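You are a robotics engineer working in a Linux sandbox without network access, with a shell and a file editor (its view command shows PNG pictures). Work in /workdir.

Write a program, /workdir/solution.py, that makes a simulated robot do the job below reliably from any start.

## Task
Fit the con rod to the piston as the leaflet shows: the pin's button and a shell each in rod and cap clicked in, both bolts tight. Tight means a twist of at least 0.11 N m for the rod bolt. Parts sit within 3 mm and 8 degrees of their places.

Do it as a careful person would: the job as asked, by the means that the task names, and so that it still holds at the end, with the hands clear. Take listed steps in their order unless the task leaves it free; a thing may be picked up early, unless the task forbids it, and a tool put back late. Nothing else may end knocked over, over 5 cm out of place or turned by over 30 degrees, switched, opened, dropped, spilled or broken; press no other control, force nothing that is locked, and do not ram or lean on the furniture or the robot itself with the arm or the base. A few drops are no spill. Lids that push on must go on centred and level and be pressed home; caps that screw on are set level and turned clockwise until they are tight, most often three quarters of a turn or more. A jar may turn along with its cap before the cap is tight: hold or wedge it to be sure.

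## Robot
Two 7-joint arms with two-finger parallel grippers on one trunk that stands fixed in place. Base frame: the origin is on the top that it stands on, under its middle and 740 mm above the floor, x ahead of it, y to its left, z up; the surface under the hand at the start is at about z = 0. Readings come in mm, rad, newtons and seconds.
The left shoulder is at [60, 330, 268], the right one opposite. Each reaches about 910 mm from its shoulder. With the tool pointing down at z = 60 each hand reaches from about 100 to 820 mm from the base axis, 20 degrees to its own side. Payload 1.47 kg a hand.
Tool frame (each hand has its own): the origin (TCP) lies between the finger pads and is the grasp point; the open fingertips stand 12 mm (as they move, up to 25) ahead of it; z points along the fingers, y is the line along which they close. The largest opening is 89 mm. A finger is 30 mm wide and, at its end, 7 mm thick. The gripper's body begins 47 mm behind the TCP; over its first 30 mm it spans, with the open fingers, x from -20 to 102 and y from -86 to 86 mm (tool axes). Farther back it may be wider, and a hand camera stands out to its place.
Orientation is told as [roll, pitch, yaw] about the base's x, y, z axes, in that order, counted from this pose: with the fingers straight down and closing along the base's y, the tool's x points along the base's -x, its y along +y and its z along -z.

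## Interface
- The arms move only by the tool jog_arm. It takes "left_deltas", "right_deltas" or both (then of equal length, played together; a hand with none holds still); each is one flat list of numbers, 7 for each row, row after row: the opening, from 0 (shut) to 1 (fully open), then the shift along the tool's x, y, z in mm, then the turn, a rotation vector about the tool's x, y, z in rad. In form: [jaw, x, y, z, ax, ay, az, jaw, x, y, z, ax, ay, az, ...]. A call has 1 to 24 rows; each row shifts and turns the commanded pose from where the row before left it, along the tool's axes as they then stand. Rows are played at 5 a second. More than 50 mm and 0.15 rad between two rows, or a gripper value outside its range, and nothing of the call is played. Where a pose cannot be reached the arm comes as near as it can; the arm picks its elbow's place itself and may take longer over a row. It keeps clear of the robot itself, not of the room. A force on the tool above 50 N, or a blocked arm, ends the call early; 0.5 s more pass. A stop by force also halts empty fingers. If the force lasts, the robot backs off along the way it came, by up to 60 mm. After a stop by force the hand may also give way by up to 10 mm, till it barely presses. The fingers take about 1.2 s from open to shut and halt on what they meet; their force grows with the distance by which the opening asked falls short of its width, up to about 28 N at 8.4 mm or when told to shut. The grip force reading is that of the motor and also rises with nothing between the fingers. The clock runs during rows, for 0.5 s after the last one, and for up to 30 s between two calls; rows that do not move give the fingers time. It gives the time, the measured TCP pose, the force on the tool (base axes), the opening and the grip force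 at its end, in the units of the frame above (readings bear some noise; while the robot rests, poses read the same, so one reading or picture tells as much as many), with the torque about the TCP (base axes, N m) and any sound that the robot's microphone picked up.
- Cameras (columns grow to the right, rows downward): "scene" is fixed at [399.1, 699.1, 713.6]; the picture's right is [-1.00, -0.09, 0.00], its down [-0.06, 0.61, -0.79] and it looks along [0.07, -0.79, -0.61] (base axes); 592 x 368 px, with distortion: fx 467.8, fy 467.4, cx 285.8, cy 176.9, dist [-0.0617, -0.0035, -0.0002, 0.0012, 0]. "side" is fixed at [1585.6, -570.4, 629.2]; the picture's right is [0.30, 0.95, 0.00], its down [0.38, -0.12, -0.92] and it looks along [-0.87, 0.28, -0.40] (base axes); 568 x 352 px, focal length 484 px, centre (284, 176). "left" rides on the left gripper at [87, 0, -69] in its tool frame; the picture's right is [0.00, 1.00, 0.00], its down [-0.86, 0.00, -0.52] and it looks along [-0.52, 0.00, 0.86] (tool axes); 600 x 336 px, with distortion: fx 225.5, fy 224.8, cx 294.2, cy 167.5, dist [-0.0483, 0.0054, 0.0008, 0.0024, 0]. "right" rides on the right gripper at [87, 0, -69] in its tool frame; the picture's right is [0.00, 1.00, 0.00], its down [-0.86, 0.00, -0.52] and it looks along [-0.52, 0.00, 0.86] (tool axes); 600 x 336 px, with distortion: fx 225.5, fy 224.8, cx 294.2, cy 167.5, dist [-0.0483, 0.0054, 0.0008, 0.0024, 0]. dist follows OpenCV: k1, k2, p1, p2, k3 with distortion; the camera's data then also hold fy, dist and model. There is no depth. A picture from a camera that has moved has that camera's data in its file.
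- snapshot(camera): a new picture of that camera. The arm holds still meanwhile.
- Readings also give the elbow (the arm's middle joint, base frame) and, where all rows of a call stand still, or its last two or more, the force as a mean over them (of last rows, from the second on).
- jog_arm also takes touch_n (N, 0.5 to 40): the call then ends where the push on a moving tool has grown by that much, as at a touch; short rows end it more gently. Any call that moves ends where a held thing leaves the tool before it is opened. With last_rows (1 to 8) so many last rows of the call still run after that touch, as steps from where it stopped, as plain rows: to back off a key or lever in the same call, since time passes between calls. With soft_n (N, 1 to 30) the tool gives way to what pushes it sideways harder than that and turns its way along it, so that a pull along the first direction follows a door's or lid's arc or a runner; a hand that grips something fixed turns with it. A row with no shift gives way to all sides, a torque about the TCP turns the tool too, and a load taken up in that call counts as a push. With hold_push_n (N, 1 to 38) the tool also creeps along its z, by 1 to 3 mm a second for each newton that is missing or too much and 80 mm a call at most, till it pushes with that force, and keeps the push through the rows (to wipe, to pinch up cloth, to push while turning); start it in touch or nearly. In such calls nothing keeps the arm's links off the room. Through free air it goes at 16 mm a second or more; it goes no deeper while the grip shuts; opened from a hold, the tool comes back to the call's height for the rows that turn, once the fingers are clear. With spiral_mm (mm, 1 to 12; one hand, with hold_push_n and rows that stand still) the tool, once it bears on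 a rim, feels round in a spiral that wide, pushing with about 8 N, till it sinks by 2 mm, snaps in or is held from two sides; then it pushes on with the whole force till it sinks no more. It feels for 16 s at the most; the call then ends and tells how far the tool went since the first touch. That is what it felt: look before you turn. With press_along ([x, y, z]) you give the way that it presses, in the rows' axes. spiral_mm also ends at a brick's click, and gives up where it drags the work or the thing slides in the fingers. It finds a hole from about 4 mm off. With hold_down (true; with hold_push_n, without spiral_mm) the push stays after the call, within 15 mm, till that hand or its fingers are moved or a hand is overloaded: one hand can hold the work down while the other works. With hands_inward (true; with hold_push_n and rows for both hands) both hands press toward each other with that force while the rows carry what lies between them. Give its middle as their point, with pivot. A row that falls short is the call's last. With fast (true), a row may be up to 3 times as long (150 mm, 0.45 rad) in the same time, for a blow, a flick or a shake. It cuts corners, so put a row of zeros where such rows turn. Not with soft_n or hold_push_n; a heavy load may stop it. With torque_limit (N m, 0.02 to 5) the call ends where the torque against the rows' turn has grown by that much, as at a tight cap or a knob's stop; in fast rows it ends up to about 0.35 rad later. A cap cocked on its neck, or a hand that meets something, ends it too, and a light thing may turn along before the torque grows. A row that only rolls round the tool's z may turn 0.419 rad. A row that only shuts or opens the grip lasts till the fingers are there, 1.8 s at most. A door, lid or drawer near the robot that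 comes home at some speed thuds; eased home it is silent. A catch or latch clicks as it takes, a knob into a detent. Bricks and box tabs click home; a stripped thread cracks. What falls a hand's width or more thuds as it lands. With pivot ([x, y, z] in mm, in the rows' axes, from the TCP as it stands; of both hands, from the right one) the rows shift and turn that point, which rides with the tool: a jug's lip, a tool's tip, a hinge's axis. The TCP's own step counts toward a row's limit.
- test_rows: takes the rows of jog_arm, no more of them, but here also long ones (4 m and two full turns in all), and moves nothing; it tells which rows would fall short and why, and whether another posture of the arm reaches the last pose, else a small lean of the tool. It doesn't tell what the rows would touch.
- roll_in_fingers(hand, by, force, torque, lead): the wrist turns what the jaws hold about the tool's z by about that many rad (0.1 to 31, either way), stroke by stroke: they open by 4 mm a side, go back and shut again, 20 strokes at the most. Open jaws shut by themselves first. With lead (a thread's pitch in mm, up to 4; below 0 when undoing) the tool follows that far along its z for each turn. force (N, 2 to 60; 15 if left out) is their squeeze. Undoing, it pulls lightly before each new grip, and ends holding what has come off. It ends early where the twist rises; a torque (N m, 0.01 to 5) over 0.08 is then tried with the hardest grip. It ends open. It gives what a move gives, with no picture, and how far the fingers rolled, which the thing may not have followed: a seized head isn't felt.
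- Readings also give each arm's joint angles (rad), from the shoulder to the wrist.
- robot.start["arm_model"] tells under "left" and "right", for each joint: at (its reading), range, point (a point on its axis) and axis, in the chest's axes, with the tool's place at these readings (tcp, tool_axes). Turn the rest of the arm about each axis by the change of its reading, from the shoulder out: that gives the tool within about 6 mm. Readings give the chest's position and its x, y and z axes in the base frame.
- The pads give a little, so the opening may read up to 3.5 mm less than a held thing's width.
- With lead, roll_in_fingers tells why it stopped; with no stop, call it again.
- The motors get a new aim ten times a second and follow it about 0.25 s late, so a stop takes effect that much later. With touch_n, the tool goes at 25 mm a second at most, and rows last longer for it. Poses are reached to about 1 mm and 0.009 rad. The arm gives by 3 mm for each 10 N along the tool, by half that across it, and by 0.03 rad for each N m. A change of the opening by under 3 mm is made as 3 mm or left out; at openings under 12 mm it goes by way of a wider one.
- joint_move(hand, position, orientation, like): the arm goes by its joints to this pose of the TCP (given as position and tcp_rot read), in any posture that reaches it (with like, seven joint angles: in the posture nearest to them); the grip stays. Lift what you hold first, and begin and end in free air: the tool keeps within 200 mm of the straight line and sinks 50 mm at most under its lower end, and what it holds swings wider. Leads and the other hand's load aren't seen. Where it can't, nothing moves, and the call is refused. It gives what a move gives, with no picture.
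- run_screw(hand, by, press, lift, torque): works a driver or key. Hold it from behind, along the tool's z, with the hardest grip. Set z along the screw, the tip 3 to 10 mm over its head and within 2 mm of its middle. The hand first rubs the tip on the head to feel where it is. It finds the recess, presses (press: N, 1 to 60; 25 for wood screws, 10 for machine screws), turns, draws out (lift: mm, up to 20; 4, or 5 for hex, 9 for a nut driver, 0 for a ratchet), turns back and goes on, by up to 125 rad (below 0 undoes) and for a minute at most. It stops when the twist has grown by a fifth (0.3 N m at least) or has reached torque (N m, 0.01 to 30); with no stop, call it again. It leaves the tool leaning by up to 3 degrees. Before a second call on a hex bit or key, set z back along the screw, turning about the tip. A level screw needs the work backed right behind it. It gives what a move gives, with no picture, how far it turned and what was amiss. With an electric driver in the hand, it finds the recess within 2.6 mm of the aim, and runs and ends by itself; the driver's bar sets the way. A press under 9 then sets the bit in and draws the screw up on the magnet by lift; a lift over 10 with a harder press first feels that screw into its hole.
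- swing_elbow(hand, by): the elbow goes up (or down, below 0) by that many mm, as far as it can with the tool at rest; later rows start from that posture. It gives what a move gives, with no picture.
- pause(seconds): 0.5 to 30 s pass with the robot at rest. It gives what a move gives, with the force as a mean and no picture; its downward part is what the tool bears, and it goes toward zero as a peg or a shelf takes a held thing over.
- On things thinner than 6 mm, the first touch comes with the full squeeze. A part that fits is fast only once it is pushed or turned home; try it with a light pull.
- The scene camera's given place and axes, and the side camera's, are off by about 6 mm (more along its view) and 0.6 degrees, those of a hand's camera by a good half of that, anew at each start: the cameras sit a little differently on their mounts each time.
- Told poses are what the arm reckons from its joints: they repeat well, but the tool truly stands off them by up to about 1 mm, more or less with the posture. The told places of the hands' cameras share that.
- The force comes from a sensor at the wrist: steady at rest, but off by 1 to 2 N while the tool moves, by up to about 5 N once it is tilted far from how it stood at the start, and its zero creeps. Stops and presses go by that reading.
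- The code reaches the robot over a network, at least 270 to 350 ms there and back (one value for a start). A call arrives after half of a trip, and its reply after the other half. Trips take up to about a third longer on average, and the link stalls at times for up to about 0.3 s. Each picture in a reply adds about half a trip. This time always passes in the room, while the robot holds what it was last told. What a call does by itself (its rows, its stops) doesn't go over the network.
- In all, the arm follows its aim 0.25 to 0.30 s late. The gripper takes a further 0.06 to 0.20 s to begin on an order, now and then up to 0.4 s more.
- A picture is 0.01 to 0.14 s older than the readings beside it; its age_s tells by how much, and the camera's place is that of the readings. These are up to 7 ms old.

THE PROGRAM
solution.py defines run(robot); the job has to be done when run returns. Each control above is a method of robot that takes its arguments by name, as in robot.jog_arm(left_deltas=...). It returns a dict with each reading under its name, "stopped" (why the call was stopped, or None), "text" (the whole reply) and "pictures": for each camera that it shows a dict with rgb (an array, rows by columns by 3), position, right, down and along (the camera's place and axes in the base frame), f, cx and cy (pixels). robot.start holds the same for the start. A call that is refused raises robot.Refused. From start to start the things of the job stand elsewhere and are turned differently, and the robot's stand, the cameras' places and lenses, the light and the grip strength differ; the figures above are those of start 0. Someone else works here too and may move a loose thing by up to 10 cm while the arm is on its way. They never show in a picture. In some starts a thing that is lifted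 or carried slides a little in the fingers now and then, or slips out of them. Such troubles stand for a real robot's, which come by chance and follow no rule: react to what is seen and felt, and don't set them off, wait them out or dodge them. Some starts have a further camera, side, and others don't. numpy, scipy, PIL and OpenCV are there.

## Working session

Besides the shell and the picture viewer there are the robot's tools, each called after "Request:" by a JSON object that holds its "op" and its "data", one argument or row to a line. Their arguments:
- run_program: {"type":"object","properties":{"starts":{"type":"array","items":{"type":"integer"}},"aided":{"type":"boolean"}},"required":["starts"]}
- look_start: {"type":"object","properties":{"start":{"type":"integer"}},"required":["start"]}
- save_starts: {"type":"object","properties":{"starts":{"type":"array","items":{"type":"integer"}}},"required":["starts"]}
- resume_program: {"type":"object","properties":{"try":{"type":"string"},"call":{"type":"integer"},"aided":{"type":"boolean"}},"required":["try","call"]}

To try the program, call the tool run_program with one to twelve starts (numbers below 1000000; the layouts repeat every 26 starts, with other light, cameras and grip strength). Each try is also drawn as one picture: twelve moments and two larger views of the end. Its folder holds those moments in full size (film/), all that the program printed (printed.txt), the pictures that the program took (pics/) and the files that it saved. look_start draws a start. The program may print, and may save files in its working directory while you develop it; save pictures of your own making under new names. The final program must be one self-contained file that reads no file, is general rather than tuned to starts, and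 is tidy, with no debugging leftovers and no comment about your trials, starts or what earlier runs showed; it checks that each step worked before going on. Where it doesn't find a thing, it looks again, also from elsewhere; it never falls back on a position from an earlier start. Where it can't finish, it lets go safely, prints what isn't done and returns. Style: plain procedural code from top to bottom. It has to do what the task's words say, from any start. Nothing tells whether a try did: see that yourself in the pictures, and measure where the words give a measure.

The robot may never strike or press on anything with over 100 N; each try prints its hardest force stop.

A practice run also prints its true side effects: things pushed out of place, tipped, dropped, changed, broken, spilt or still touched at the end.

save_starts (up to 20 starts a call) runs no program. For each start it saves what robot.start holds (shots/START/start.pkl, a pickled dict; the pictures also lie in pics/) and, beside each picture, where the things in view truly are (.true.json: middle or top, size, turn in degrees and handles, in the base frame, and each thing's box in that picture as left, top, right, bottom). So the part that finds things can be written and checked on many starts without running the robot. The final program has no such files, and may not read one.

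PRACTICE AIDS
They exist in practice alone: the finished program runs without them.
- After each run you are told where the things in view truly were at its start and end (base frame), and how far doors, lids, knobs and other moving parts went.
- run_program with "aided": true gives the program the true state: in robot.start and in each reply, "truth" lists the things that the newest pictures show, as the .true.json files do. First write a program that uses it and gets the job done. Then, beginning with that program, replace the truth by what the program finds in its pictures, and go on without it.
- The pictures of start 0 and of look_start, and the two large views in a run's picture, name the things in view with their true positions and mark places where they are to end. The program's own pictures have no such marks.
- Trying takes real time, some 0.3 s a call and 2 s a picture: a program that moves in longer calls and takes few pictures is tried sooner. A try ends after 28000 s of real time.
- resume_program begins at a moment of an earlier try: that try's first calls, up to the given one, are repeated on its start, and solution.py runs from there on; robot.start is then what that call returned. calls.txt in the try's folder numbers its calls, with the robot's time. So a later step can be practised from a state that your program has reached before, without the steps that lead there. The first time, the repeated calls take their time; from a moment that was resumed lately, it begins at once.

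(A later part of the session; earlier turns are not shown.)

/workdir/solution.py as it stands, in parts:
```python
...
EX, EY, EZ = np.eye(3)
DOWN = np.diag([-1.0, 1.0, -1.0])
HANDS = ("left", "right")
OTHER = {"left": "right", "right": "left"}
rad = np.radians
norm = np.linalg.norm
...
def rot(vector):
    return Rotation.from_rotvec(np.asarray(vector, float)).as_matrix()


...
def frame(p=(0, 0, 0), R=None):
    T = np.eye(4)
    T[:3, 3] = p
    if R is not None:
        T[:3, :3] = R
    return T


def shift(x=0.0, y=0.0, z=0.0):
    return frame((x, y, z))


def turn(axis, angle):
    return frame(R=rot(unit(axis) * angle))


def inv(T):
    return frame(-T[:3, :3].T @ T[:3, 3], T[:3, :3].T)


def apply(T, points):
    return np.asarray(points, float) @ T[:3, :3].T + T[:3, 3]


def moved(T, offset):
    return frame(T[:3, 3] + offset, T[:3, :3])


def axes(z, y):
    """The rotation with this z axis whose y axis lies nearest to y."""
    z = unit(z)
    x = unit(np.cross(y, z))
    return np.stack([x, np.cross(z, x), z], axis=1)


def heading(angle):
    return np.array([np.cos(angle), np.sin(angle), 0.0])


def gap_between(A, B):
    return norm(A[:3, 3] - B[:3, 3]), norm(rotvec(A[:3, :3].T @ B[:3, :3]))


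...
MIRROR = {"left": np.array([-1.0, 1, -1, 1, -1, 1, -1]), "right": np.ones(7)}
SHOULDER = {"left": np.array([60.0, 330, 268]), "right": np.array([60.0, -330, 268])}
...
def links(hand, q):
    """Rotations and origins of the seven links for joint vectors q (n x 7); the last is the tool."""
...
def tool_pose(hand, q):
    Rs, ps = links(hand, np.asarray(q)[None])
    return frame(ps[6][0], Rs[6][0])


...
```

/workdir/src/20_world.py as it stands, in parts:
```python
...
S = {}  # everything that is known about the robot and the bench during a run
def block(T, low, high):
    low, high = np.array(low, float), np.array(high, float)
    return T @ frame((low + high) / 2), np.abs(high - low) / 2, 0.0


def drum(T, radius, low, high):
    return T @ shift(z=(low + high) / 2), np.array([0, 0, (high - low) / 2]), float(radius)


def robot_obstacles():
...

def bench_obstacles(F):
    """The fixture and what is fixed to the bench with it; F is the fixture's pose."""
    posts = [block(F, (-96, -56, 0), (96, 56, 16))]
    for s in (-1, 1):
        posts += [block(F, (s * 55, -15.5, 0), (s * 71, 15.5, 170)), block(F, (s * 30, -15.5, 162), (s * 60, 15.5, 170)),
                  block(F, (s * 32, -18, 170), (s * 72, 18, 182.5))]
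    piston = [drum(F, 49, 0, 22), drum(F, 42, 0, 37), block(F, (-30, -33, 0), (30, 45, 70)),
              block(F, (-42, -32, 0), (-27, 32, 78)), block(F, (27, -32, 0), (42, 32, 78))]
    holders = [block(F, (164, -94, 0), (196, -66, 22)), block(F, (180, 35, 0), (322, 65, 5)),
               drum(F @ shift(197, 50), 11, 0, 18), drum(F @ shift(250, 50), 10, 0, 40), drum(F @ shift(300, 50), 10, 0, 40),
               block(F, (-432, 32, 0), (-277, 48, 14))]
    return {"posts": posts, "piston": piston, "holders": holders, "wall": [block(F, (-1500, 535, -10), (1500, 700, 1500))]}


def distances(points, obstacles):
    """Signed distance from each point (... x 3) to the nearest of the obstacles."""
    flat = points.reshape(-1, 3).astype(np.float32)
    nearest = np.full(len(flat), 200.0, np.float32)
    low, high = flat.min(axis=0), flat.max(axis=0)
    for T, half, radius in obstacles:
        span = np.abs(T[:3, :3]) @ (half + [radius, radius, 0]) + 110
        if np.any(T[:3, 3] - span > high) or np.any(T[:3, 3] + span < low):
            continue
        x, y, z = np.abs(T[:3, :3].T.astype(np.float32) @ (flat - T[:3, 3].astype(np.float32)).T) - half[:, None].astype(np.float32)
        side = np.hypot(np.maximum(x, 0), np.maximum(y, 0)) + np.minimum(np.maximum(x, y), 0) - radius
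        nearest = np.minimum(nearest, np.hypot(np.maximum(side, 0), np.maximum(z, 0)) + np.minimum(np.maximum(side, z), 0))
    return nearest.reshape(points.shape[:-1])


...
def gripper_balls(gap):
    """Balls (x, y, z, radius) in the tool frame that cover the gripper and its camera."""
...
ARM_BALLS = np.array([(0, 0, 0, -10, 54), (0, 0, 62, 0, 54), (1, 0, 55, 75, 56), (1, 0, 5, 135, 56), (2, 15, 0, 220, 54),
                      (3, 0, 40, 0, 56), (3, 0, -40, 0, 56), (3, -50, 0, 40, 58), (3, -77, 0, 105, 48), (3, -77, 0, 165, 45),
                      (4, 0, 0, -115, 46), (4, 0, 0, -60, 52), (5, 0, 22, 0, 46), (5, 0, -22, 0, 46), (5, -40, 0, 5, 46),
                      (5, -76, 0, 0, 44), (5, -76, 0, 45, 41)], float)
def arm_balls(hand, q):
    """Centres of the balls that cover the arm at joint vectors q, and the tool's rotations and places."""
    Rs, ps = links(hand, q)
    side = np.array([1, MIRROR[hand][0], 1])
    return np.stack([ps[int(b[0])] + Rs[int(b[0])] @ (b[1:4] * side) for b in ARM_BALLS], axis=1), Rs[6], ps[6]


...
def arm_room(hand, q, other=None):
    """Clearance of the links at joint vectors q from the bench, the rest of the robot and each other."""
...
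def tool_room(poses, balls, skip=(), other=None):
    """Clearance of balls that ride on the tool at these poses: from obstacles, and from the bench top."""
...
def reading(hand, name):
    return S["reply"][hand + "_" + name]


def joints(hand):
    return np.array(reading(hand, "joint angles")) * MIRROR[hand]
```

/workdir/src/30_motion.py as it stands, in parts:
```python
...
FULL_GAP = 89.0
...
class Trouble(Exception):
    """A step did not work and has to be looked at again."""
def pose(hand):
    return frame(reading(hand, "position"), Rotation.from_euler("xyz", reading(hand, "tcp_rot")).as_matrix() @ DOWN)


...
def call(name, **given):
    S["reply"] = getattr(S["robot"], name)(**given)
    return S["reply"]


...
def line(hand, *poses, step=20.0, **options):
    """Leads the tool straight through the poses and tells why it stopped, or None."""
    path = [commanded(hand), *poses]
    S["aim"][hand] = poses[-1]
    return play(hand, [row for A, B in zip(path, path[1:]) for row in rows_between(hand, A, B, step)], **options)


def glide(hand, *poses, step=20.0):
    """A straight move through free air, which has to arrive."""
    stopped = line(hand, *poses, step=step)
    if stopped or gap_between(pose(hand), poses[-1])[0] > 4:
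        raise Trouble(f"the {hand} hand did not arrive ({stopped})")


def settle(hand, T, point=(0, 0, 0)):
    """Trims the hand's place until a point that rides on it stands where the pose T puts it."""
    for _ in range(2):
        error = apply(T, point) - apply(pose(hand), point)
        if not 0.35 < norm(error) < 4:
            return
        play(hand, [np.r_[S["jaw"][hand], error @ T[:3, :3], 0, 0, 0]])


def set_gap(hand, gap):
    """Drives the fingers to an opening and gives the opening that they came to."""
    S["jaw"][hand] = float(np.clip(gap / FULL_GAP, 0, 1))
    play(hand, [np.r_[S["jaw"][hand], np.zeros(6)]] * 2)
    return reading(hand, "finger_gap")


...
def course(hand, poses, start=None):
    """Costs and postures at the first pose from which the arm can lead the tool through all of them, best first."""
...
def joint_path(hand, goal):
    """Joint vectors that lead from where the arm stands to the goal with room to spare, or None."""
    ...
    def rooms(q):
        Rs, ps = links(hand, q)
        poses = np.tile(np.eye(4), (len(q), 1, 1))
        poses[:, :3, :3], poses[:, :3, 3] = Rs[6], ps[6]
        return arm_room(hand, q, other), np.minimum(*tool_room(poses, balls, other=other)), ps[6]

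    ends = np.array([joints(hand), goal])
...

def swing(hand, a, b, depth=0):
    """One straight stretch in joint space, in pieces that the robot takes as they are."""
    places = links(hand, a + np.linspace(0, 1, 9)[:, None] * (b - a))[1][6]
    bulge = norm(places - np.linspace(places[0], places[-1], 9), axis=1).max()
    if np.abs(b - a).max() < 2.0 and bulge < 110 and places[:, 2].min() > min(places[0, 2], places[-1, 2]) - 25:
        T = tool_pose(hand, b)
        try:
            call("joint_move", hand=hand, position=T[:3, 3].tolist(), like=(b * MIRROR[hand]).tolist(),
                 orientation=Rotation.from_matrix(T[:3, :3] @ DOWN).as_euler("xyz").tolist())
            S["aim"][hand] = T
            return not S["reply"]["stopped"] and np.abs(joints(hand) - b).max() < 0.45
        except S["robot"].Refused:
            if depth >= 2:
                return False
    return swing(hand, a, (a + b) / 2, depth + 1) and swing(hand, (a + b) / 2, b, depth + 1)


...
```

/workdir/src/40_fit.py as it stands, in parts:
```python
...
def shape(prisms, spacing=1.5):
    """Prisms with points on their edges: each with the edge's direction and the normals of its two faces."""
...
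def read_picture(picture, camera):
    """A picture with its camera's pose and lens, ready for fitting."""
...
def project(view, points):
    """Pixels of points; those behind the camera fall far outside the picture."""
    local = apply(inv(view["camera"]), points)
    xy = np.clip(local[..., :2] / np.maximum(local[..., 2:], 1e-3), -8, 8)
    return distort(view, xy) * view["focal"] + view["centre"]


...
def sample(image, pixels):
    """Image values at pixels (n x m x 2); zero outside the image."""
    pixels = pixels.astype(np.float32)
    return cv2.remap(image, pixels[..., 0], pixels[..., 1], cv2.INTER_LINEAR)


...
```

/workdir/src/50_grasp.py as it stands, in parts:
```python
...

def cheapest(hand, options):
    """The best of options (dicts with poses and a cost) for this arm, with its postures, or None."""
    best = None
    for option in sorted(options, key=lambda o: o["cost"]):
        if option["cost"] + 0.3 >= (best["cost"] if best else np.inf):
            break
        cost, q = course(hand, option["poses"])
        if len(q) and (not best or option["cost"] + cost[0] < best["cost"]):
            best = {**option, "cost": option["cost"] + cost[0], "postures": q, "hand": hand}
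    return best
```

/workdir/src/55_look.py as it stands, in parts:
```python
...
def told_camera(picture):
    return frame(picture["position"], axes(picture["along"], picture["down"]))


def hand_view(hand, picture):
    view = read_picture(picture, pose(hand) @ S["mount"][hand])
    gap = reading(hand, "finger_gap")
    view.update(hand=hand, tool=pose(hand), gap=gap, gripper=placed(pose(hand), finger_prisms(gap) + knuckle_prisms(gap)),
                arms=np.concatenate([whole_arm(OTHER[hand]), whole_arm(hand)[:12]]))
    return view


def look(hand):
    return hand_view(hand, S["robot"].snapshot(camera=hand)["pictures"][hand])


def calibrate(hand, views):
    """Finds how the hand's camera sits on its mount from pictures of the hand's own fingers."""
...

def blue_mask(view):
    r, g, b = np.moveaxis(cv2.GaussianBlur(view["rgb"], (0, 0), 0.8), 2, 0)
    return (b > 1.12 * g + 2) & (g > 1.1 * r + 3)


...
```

```bash
cd /workdir && python3 - <<'EOF'
import re
s=open('src/20_world.py').read()
a=s.index('def bench_obstacles'); b=s.index('def distances')
s=s[:a]+'''def bench_obstacles(F):
    """The fixture and what is fixed to the bench with it; F is the fixture's pose."""
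    posts = [block(F, (-96, -57, 0), (96, 57, 11))] + [drum(F @ shift(s * 82, t * 43), 7, 0, 18) for s in (-1, 1) for t in (-1, 1)]
    for s in (-1, 1):
        posts += [block(F, (s * 56.5, -16, 0), (s * 71, 16, 171)), block(F, (s * 29.5, -16, 163), (s * 60, 16, 171)),
                  block(F, (s * 34, -16, 171), (s * 72, 16, 185))]
    piston = [drum(F, 50, 0, 22), drum(F, 42, 0, 35), block(F, (-30, -33, 0), (30, 42, 72)),
              block(F, (-42, -32, 0), (-25, 32, 78)), block(F, (25, -32, 0), (42, 32, 78))]
    holders = [block(F, (164, -94, 0), (196, -66, 21)), block(F, (180, 36, 0), (320, 64, 3)),
               drum(F @ shift(198, 50), 10, 0, 18), drum(F @ shift(250, 50), 9, 0, 36), drum(F @ shift(302, 50), 9, 0, 36),
               block(F, (-432, 32, 0), (-277, 48, 14))]
    return {"posts": posts, "piston": piston, "holders": holders, "wall": [block(F, (-1500, 535, -10), (1500, 700, 1500))],
            "cartons": [block(F, (355, 360, 0), (900, 535, 75))]}


'''+s[b:]
s=s.replace("np.minimum(*tool_room","np.minimum(*tool_room")
open('src/20_world.py','w').write(s)

s=open('src/30_motion.py').read()
a=s.index('def glide'); b=s.index('def settle')
s=s[:a]+'''def glide(hand, *poses, step=20.0):
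    """A straight move through free air, which has to arrive."""
    stopped = line(hand, *poses, step=step)
    if not stopped and gap_between(pose(hand), poses[-1])[0] > 1.5:
        stopped = line(hand, poses[-1], step=step)
    if stopped or gap_between(pose(hand), poses[-1])[0] > 4:
        raise Trouble(f"the {hand} hand did not arrive ({stopped})")


'''+s[b:]
s=s.replace('''        return arm_room(hand, q, other), np.minimum(*tool_room(poses, balls, other=other)), ps[6]
''','''        room, height = tool_room(poses, balls, other=other)
        return arm_room(hand, q, other), np.minimum(room, height - S["unknown height"]), ps[6]
''')
a=s.index('def swing')
s=s[:a]+'''def euler(T):
    R = T[:3, :3] @ DOWN
    yaw = np.arctan2(R[1, 0], R[0, 0])
    R = rot(-yaw * EZ) @ R
    return [float(a) for a in (np.arctan2(-R[1, 2], R[1, 1]), np.arctan2(-R[2, 0], R[0, 0]), yaw)]


def swing(hand, a, b, depth=0):
    """One straight stretch in joint space, in pieces that the robot takes as they are."""
    places = links(hand, a + np.linspace(0, 1, 9)[:, None] * (b - a))[1][6]
    bulge = norm(places - np.linspace(places[0], places[-1], 9), axis=1).max()
    if np.abs(b - a).max() < 2.0 and bulge < 110 and places[:, 2].min() > min(places[0, 2], places[-1, 2]) - 25:
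        T = tool_pose(hand, b)
        try:
            stopped = call("joint_move", hand=hand, position=T[:3, 3].tolist(), orientation=euler(T), like=(b * MIRROR[hand]).tolist())["stopped"]
            S["aim"][hand] = T
            if stopped:
                raise Trouble(f"the {hand} arm was stopped on its way ({stopped})")
            return np.abs(joints(hand) - b).max() < 0.45
        except S["robot"].Refused:
            if depth >= 2:
                return False
    return swing(hand, a, (a + b) / 2, depth + 1) and swing(hand, (a + b) / 2, b, depth + 1)


def go(hand, choices):
    """Takes the arm through free air to the first of these postures that it finds a way to."""
    for goal in choices[:12:3]:
        path = joint_path(hand, goal)
        if path and all(swing(hand, a, b) for a, b in zip(path, path[1:]) if np.abs(b - a).max() > 0.004):
            return
    raise Trouble(f"the {hand} arm found no way")


def arm_cover(hand, q):
    """Balls that cover an arm and its open gripper in a posture."""
    centres, R, p = arm_balls(hand, q[None])
    tool = np.array([(0, s * 45, -25, 50) for s in (-1, 1)] + [(0, 0, -110, 65), (90, 0, -83, 28)], float)
    return np.concatenate([np.c_[centres[0], ARM_BALLS[:, 4]], np.c_[tool[:, :3] @ R[0].T + p[0], tool[:, 3]]])


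def choose_parking():
    """For each arm a posture in which it keeps out of the other's way."""
    S["parked"] = {hand: arm_cover(hand, joints(hand))[:2] for hand in HANDS}
    S["parking"] = {}
    busy = np.array([S["F"][:2, 3], (300, 0)])
    for hand in HANDS:
        found = []
        for angle in rad(np.arange(-150, 151, 30)):
            T = frame(SHOULDER[hand] + 260 * heading(angle) + 170 * EZ, rot(angle * EZ) @ DOWN)
            if tool_room([T], gripper_balls(FULL_GAP))[0][0] > 30:
                cost, q = course(hand, [T])
                found += [(c + 4 * np.exp(-cdist(arm_cover(hand, p)[4:, :2], busy) / 250).mean(axis=0).sum(), p) for c, p in zip(cost[:8], q)]
        S["parking"][hand] = np.array([p for _, p in sorted(found, key=lambda entry: entry[0])])
    S["parked"] = {hand: arm_cover(hand, S["parking"][hand][0]) for hand in HANDS}


def park(hand):
    if np.abs(joints(hand) - S["parking"][hand][0]).max() > 0.3:
        go(hand, S["parking"][hand])


def take_up(option):
    """Brings a hand to the first pose of an option, with the other arm out of the way."""
    hand = option["hand"]
    if not len(S["load"][OTHER[hand]]):
        park(OTHER[hand])
    go(hand, option["postures"])
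    return hand
'''
open('src/30_motion.py','w').write(s)

s=open('src/50_grasp.py').read()
a=s.index('def cheapest')
s=s[:a]+'''def cheapest(options, hands=HANDS):
    """The best of options (dicts with poses and a cost) with the hand for it and its postures, or None."""
    best = None
    for option in sorted(options, key=lambda o: o["cost"]):
        if option["cost"] + 0.3 >= (best["cost"] if best else np.inf):
            break
        for hand in hands:
            cost, q = course(hand, option["poses"])
            if len(q) and (not best or option["cost"] + cost[0] < best["cost"]):
                best = {**option, "cost": option["cost"] + cost[0], "postures": q, "hand": hand}
    return best
'''
open('src/50_grasp.py','w').write(s)

s=open('src/55_look.py').read()
a=s.index('def blue_mask')
s=s[:a]+'''def colours(view):
    """Where a picture is blue, and how green and how bright it is (as logarithms)."""
    r, g, b = np.moveaxis(cv2.GaussianBlur(view["rgb"], (0, 0), 0.7) + 4, 2, 0)
    return (b > 1.1 * g + 2) & (g > 1.08 * r + 3), np.log(g / r), np.log(r + g + b)


def best_place(evidence, marks, angles):
    """The pose on the bench at which the marks (x, y, z, layer) gather the most evidence, and how much.

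    Evidence is a list of views, each with its layers: pictures of what speaks for a mark and against it."""
    step, pad, size = 6.0, 75, (150, 290)
    grid = np.stack(np.meshgrid(np.arange(-pad, size[0] + pad), np.arange(-pad, size[1] + pad) - size[1] // 2, indexing="ij"), axis=2) * step
    votes = {(z, layer): sum(sample(layers[layer], project(view, np.dstack([grid, np.full(grid.shape[:2], z)]))) for view, layers in evidence)
             for z, layer in {mark[2:] for mark in marks}}
    found = []
    for angle in angles:
        cells = pad + np.round(apply(turn(EZ, angle), np.array(marks)[:, :3]) / step).astype(int)
        score = sum(votes[mark[2:]][i:i + size[0], j:j + size[1]] for mark, (i, j, _) in zip(marks, cells))
        i, j = np.unravel_index(score.argmax(), score.shape)
        found.append((shift(*grid[pad + i, pad + j]) @ turn(EZ, angle), score[i, j] / len(marks)))
    return max(found, key=lambda entry: entry[1])


def rough_fixture(views):
    """The fixture's pose from where the pictures show the blue of its posts and holders."""
    marks = [(s * x, 0, z, 0) for s in SIDES for x, z in ((64, 60), (64, 100), (64, 140), (64, 175), (45, 175))]
    marks += [(0, s * 48, 15, 0) for s in SIDES] + [(x, 45, 5, 0) for x in (190, 250, 310, -420, -355, -290)]
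    away = [cv2.distanceTransform((~colours(view)[0]).astype(np.uint8), cv2.DIST_L2, 3) for view in views]
    return best_place([(view, [np.exp(-(np.minimum(d, 30) / 6) ** 2) - 0.35]) for view, d in zip(views, away)], marks, rad(np.arange(0, 360, 2)))


def view_options(target, distance, slants=(0, 25, 45), azimuths=np.arange(0, 360, 45)):
    """Tool poses from which a hand's camera looks at a point."""
    found = []
    for slant in rad(slants):
        for azimuth in rad(azimuths):
            ahead = np.sin(slant) * heading(azimuth) - np.cos(slant) * EZ
            down = np.cos(slant) * heading(azimuth) + np.sin(slant) * EZ
            for side in SIDES if slant else (1,):
                T = frame(target - distance * ahead, axes(ahead, side * down)) @ inv(S["told mount"]["right"])
                room, height = tool_room([T], gripper_balls(FULL_GAP))
                if min(room[0] - 15, height[0] - S["unknown height"] - 15) > 0:
                    found.append({"poses": [T], "cost": 2.5 * abs(slant - rad(slants[0])) + max(1 - room[0] / 60, 0)})
    return found


def view_from(option):
    hand = take_up(option)
    if reading(hand, "finger_gap") < FULL_GAP - 4:
        set_gap(hand, FULL_GAP)
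    return look(hand)


def tour(targets, height):
    """Views of these points from above, as far as they can be reached."""
    options = [cheapest(view_options(target, height) + view_options(target, height + 120, (40, 55))) for target in targets]
    views = []
    for option in sorted(filter(None, options), key=lambda o: o["hand"]):
        option = cheapest([option], [option["hand"]])
        try:
            views.append(view_from(option))
        except Trouble as trouble:
            print("a view is left out:", trouble)
    return views


def set_fixture(F):
    S["F"] = F
    S["obstacles"].update(bench_obstacles(F))
'''
open('src/55_look.py','w').write(s)
EOF
cat > src/70_job.py <<'EOF'


def begin(robot):
    S.update({"robot": robot, "reply": robot.start, "obstacles": robot_obstacles(), "unknown height": 270.0, "found": {}, "fitted": {},
              "load": {hand: np.zeros((0, 4)) for hand in HANDS}, "jaw": {hand: 1.0 for hand in HANDS}})
    pictures = robot.start["pictures"]
    S["aim"] = {hand: pose(hand) for hand in HANDS}
    S["told mount"] = {hand: inv(pose(hand)) @ told_camera(pictures[hand]) for hand in HANDS}
    S["mount"] = dict(S["told mount"])
    views = [hand_view(name, picture) if name in HANDS else read_picture(picture, told_camera(picture)) for name, picture in pictures.items()]
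    for hand in HANDS:
        own = [view for view in views if view.get("hand") == hand]
        glide(hand, moved(pose(hand), max(345 - pose(hand)[2, 3], 0) * EZ), step=40)
        for gap in (45, 14):
            set_gap(hand, gap)
            own.append(look(hand))
        calibrate(hand, own)
        views.append(own[-1])
    return views
EOF
cat > exp.py <<'EOF'


def run(robot):
    t=time.time()
    views=begin(robot)
    F,score=rough_fixture(views); print('F',F[:3,3],score); set_fixture(F); choose_parking()
    for h in HANDS: print(h,tool_pose(h,S['parking'][h][0])[:3,3],S['parking'][h][0])
    views+=tour([apply(F,(u,v,0)) for u,v in ((-330,-100),(-330,200),(0,200),(0,-100),(330,-100),(330,200))],430)
    print('time',time.time()-t,S['reply']['clock'],[(v['hand'],v['camera'][:3,3].round(),v['camera'][2,2].round(2)) for v in views if 'hand' in v])
    dump('survey',views)
EOF
cat > dev.py <<'EOF'

# ---------------- development helpers (not part of the final program)
import time,pickle
np.set_printoptions(precision=2,suppress=True,linewidth=170)
def slim(v): return {**{k:x for k,x in v.items() if k not in ('light','slants','rgb')},'rgb':v['rgb'].astype(np.uint8)}
def dump(tag,views):
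    pickle.dump(dict(views=[slim(v) for v in views],S={k:x for k,x in S.items() if k not in ('robot','reply')},reply={k:x for k,x in S['reply'].items() if k!='pictures'}),open(tag+'.pkl','wb'))
EOF
cat > b.sh <<'EOF'
cd /workdir; cat src/[1-7]*.py dev.py exp.py > solution.py
EOF
sh b.sh; cat tools/dry.py
```

```text
# kinematic dry run of solution.py against a fake robot
import runpy,pickle,sys,numpy as np
g=runpy.run_path('/workdir/solution.py')
class Fake:
    class Refused(Exception): pass
    def __init__(s,n):
        s.start=pickle.load(open(f'/workdir/shots/{n}/start.pkl','rb')); s.q={h:np.array(s.start[h+'_joint angles'])*g['MIRROR'][h] for h in g['HANDS']}; s.gap={h:88.8 for h in g['HANDS']}
    def rep(s):
        r=dict(stopped=None,text='',clock=0)
        for h,q in s.q.items():
            T=g['tool_pose'](h,q); r.update({h+'_position':T[:3,3].tolist(),h+'_tcp_rot':g['Rotation'].from_matrix(T[:3,:3]@g['DOWN']).as_euler('xyz').tolist(),h+'_joint angles':(q*g['MIRROR'][h]).tolist(),h+'_finger_gap':s.gap[h],h+'_finger_force':0,h+'_contact_force':[0,0,0],h+'_ft_torque':[0,0,0]})
        return r
    def joint_move(s,hand,like,**k): s.q[hand]=np.array(like)*g['MIRROR'][hand]; return s.rep()
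    def pause(s,**k): return s.rep()
    def roll_in_fingers(s,**k): return s.rep()
    def snapshot(s,camera): return dict(pictures={camera:s.start['pictures'][camera]})
    def jog_arm(s,**k):
        for h in s.q:
            T=g['tool_pose'](h,s.q[h])
            for r in np.reshape(k.get(h+'_deltas',[]),(-1,7)):
                T=T@g['frame'](r[1:4],g['rot'](r[4:])); s.q[h]=g['follow'](h,s.q[h][None],T)[0][0]; s.gap[h]=max(r[0]*89,12)
        return s.rep()
import os; os.makedirs('/tmp/dry',exist_ok=True); os.chdir('/tmp/dry')
g['run'](Fake(int(sys.argv[1])))
```

```bash
cd /workdir && for s in 0 15 23 11; do python3 tools/dry.py $s; done
```

```text
F [ 384. -186.    0.] 2.6239574
left [ 60. 590. 438.] [ 0.04 -1.06  0.57  1.92  0.58  2.12  2.24]
right [ 190.   -555.17  438.  ] [-1.96 -0.78  0.45  1.97  0.33  1.89  2.67]
time 3.029604911804199 0 [('right', array([ 275., -385.,  413.]), np.float64(-0.86)), ('left', array([442.,   3., 369.]), np.float64(-0.86)), ('left', array([441.,   3., 411.]), np.float64(-0.86)), ('right', array([ 276., -386.,  417.]), np.float64(-0.85)), ('left', array([ 452., -114.,  427.]), np.float64(-1.0)), ('left', array([215., 116., 427.]), np.float64(-1.0)), ('left', array([-344., -100.,  418.]), np.float64(-0.77)), ('right', array([ 689., -344.,  432.]), np.float64(-1.0)), ('right', array([ 482., -557.,  432.]), np.float64(-1.0)), ('right', array([ 246., -328.,  432.]), np.float64(-1.0))]
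F [168.   0.   0.] 1.4073315
left [ 60. 590. 438.] [ 0.04 -1.06  0.57  1.92  0.58  2.12  2.24]
right [  60. -590.  438.] [-0.04 -1.06 -0.57  1.92 -0.58  2.12 -2.24]
time 2.3324687480926514 0 [('right', array([ 249., -203.,  429.]), np.float64(-0.86)), ('left', array([287., 122., 408.]), np.float64(-0.86)), ('left', array([287., 123., 409.]), np.float64(-0.86)), ('right', array([ 249., -202.,  429.]), np.float64(-0.85)), ('left', array([355., 340., 425.]), np.float64(-1.0)), ('left', array([367.,  11., 425.]), np.float64(-1.0)), ('left', array([ 67.,   0., 425.]), np.float64(-1.0)), ('left', array([  76., -332.,  425.]), np.float64(-1.0)), ('right', array([ 55., 323., 432.]), np.float64(-1.0)), ('right', array([ 383., -322.,  432.]), np.float64(-1.0))]
F [216. 348.   0.] 2.1398733
left [-165.17  200.    438.  ] [-1.09 -1.06 -0.57  1.92 -0.58  2.12 -2.24]
right [  60. -590.  438.] [-0.04 -1.06 -0.57  1.92 -0.58  2.12 -2.24]
time 2.3483288288116455 0 [('right', array([373.,  67., 330.]), np.float64(-0.86)), ('left', array([-18., 733., 420.]), np.float64(-0.86)), ('left', array([-19., 733., 420.]), np.float64(-0.86)), ('right', array([372.,  68., 409.]), np.float64(-0.86)), ('left', array([102., 676., 424.]), np.float64(-1.0)), ('left', array([405., 681., 424.]), np.float64(-1.0)), ('left', array([413., 357., 424.]), np.float64(-1.0)), ('left', array([424.,  24., 424.]), np.float64(-1.0)), ('right', array([120., 346., 424.]), np.float64(-1.0)), ('right', array([126.,  18., 424.]), np.float64(-1.0))]
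F [ 210. -246.    0.] 2.8020594
left [ 60. 590. 438.] [ 0.04 -1.06  0.57  1.92  0.58  2.12  2.24]
right [-165.17 -460.    438.  ] [-1.01  1.06 -2.58  1.92  0.58  2.12  2.24]
time 2.3977150917053223 0 [('right', array([ -19., -727.,  359.]), np.float64(-0.86)), ('left', array([233., -43., 442.]), np.float64(-0.86)), ('left', array([233., -43., 442.]), np.float64(-0.86)), ('right', array([ -18., -727.,  412.]), np.float64(-0.86)), ('left', array([100.,  83., 429.]), np.float64(-1.0)), ('left', array([400.,  93., 429.]), np.float64(-1.0)), ('left', array([ 112., -247.,  429.]), np.float64(-1.0)), ('right', array([ 408., -236.,  428.]), np.float64(-1.0)), ('right', array([ 120., -576.,  428.]), np.float64(-1.0)), ('right', array([ 420., -566.,  428.]), np.float64(-1.0))]
```

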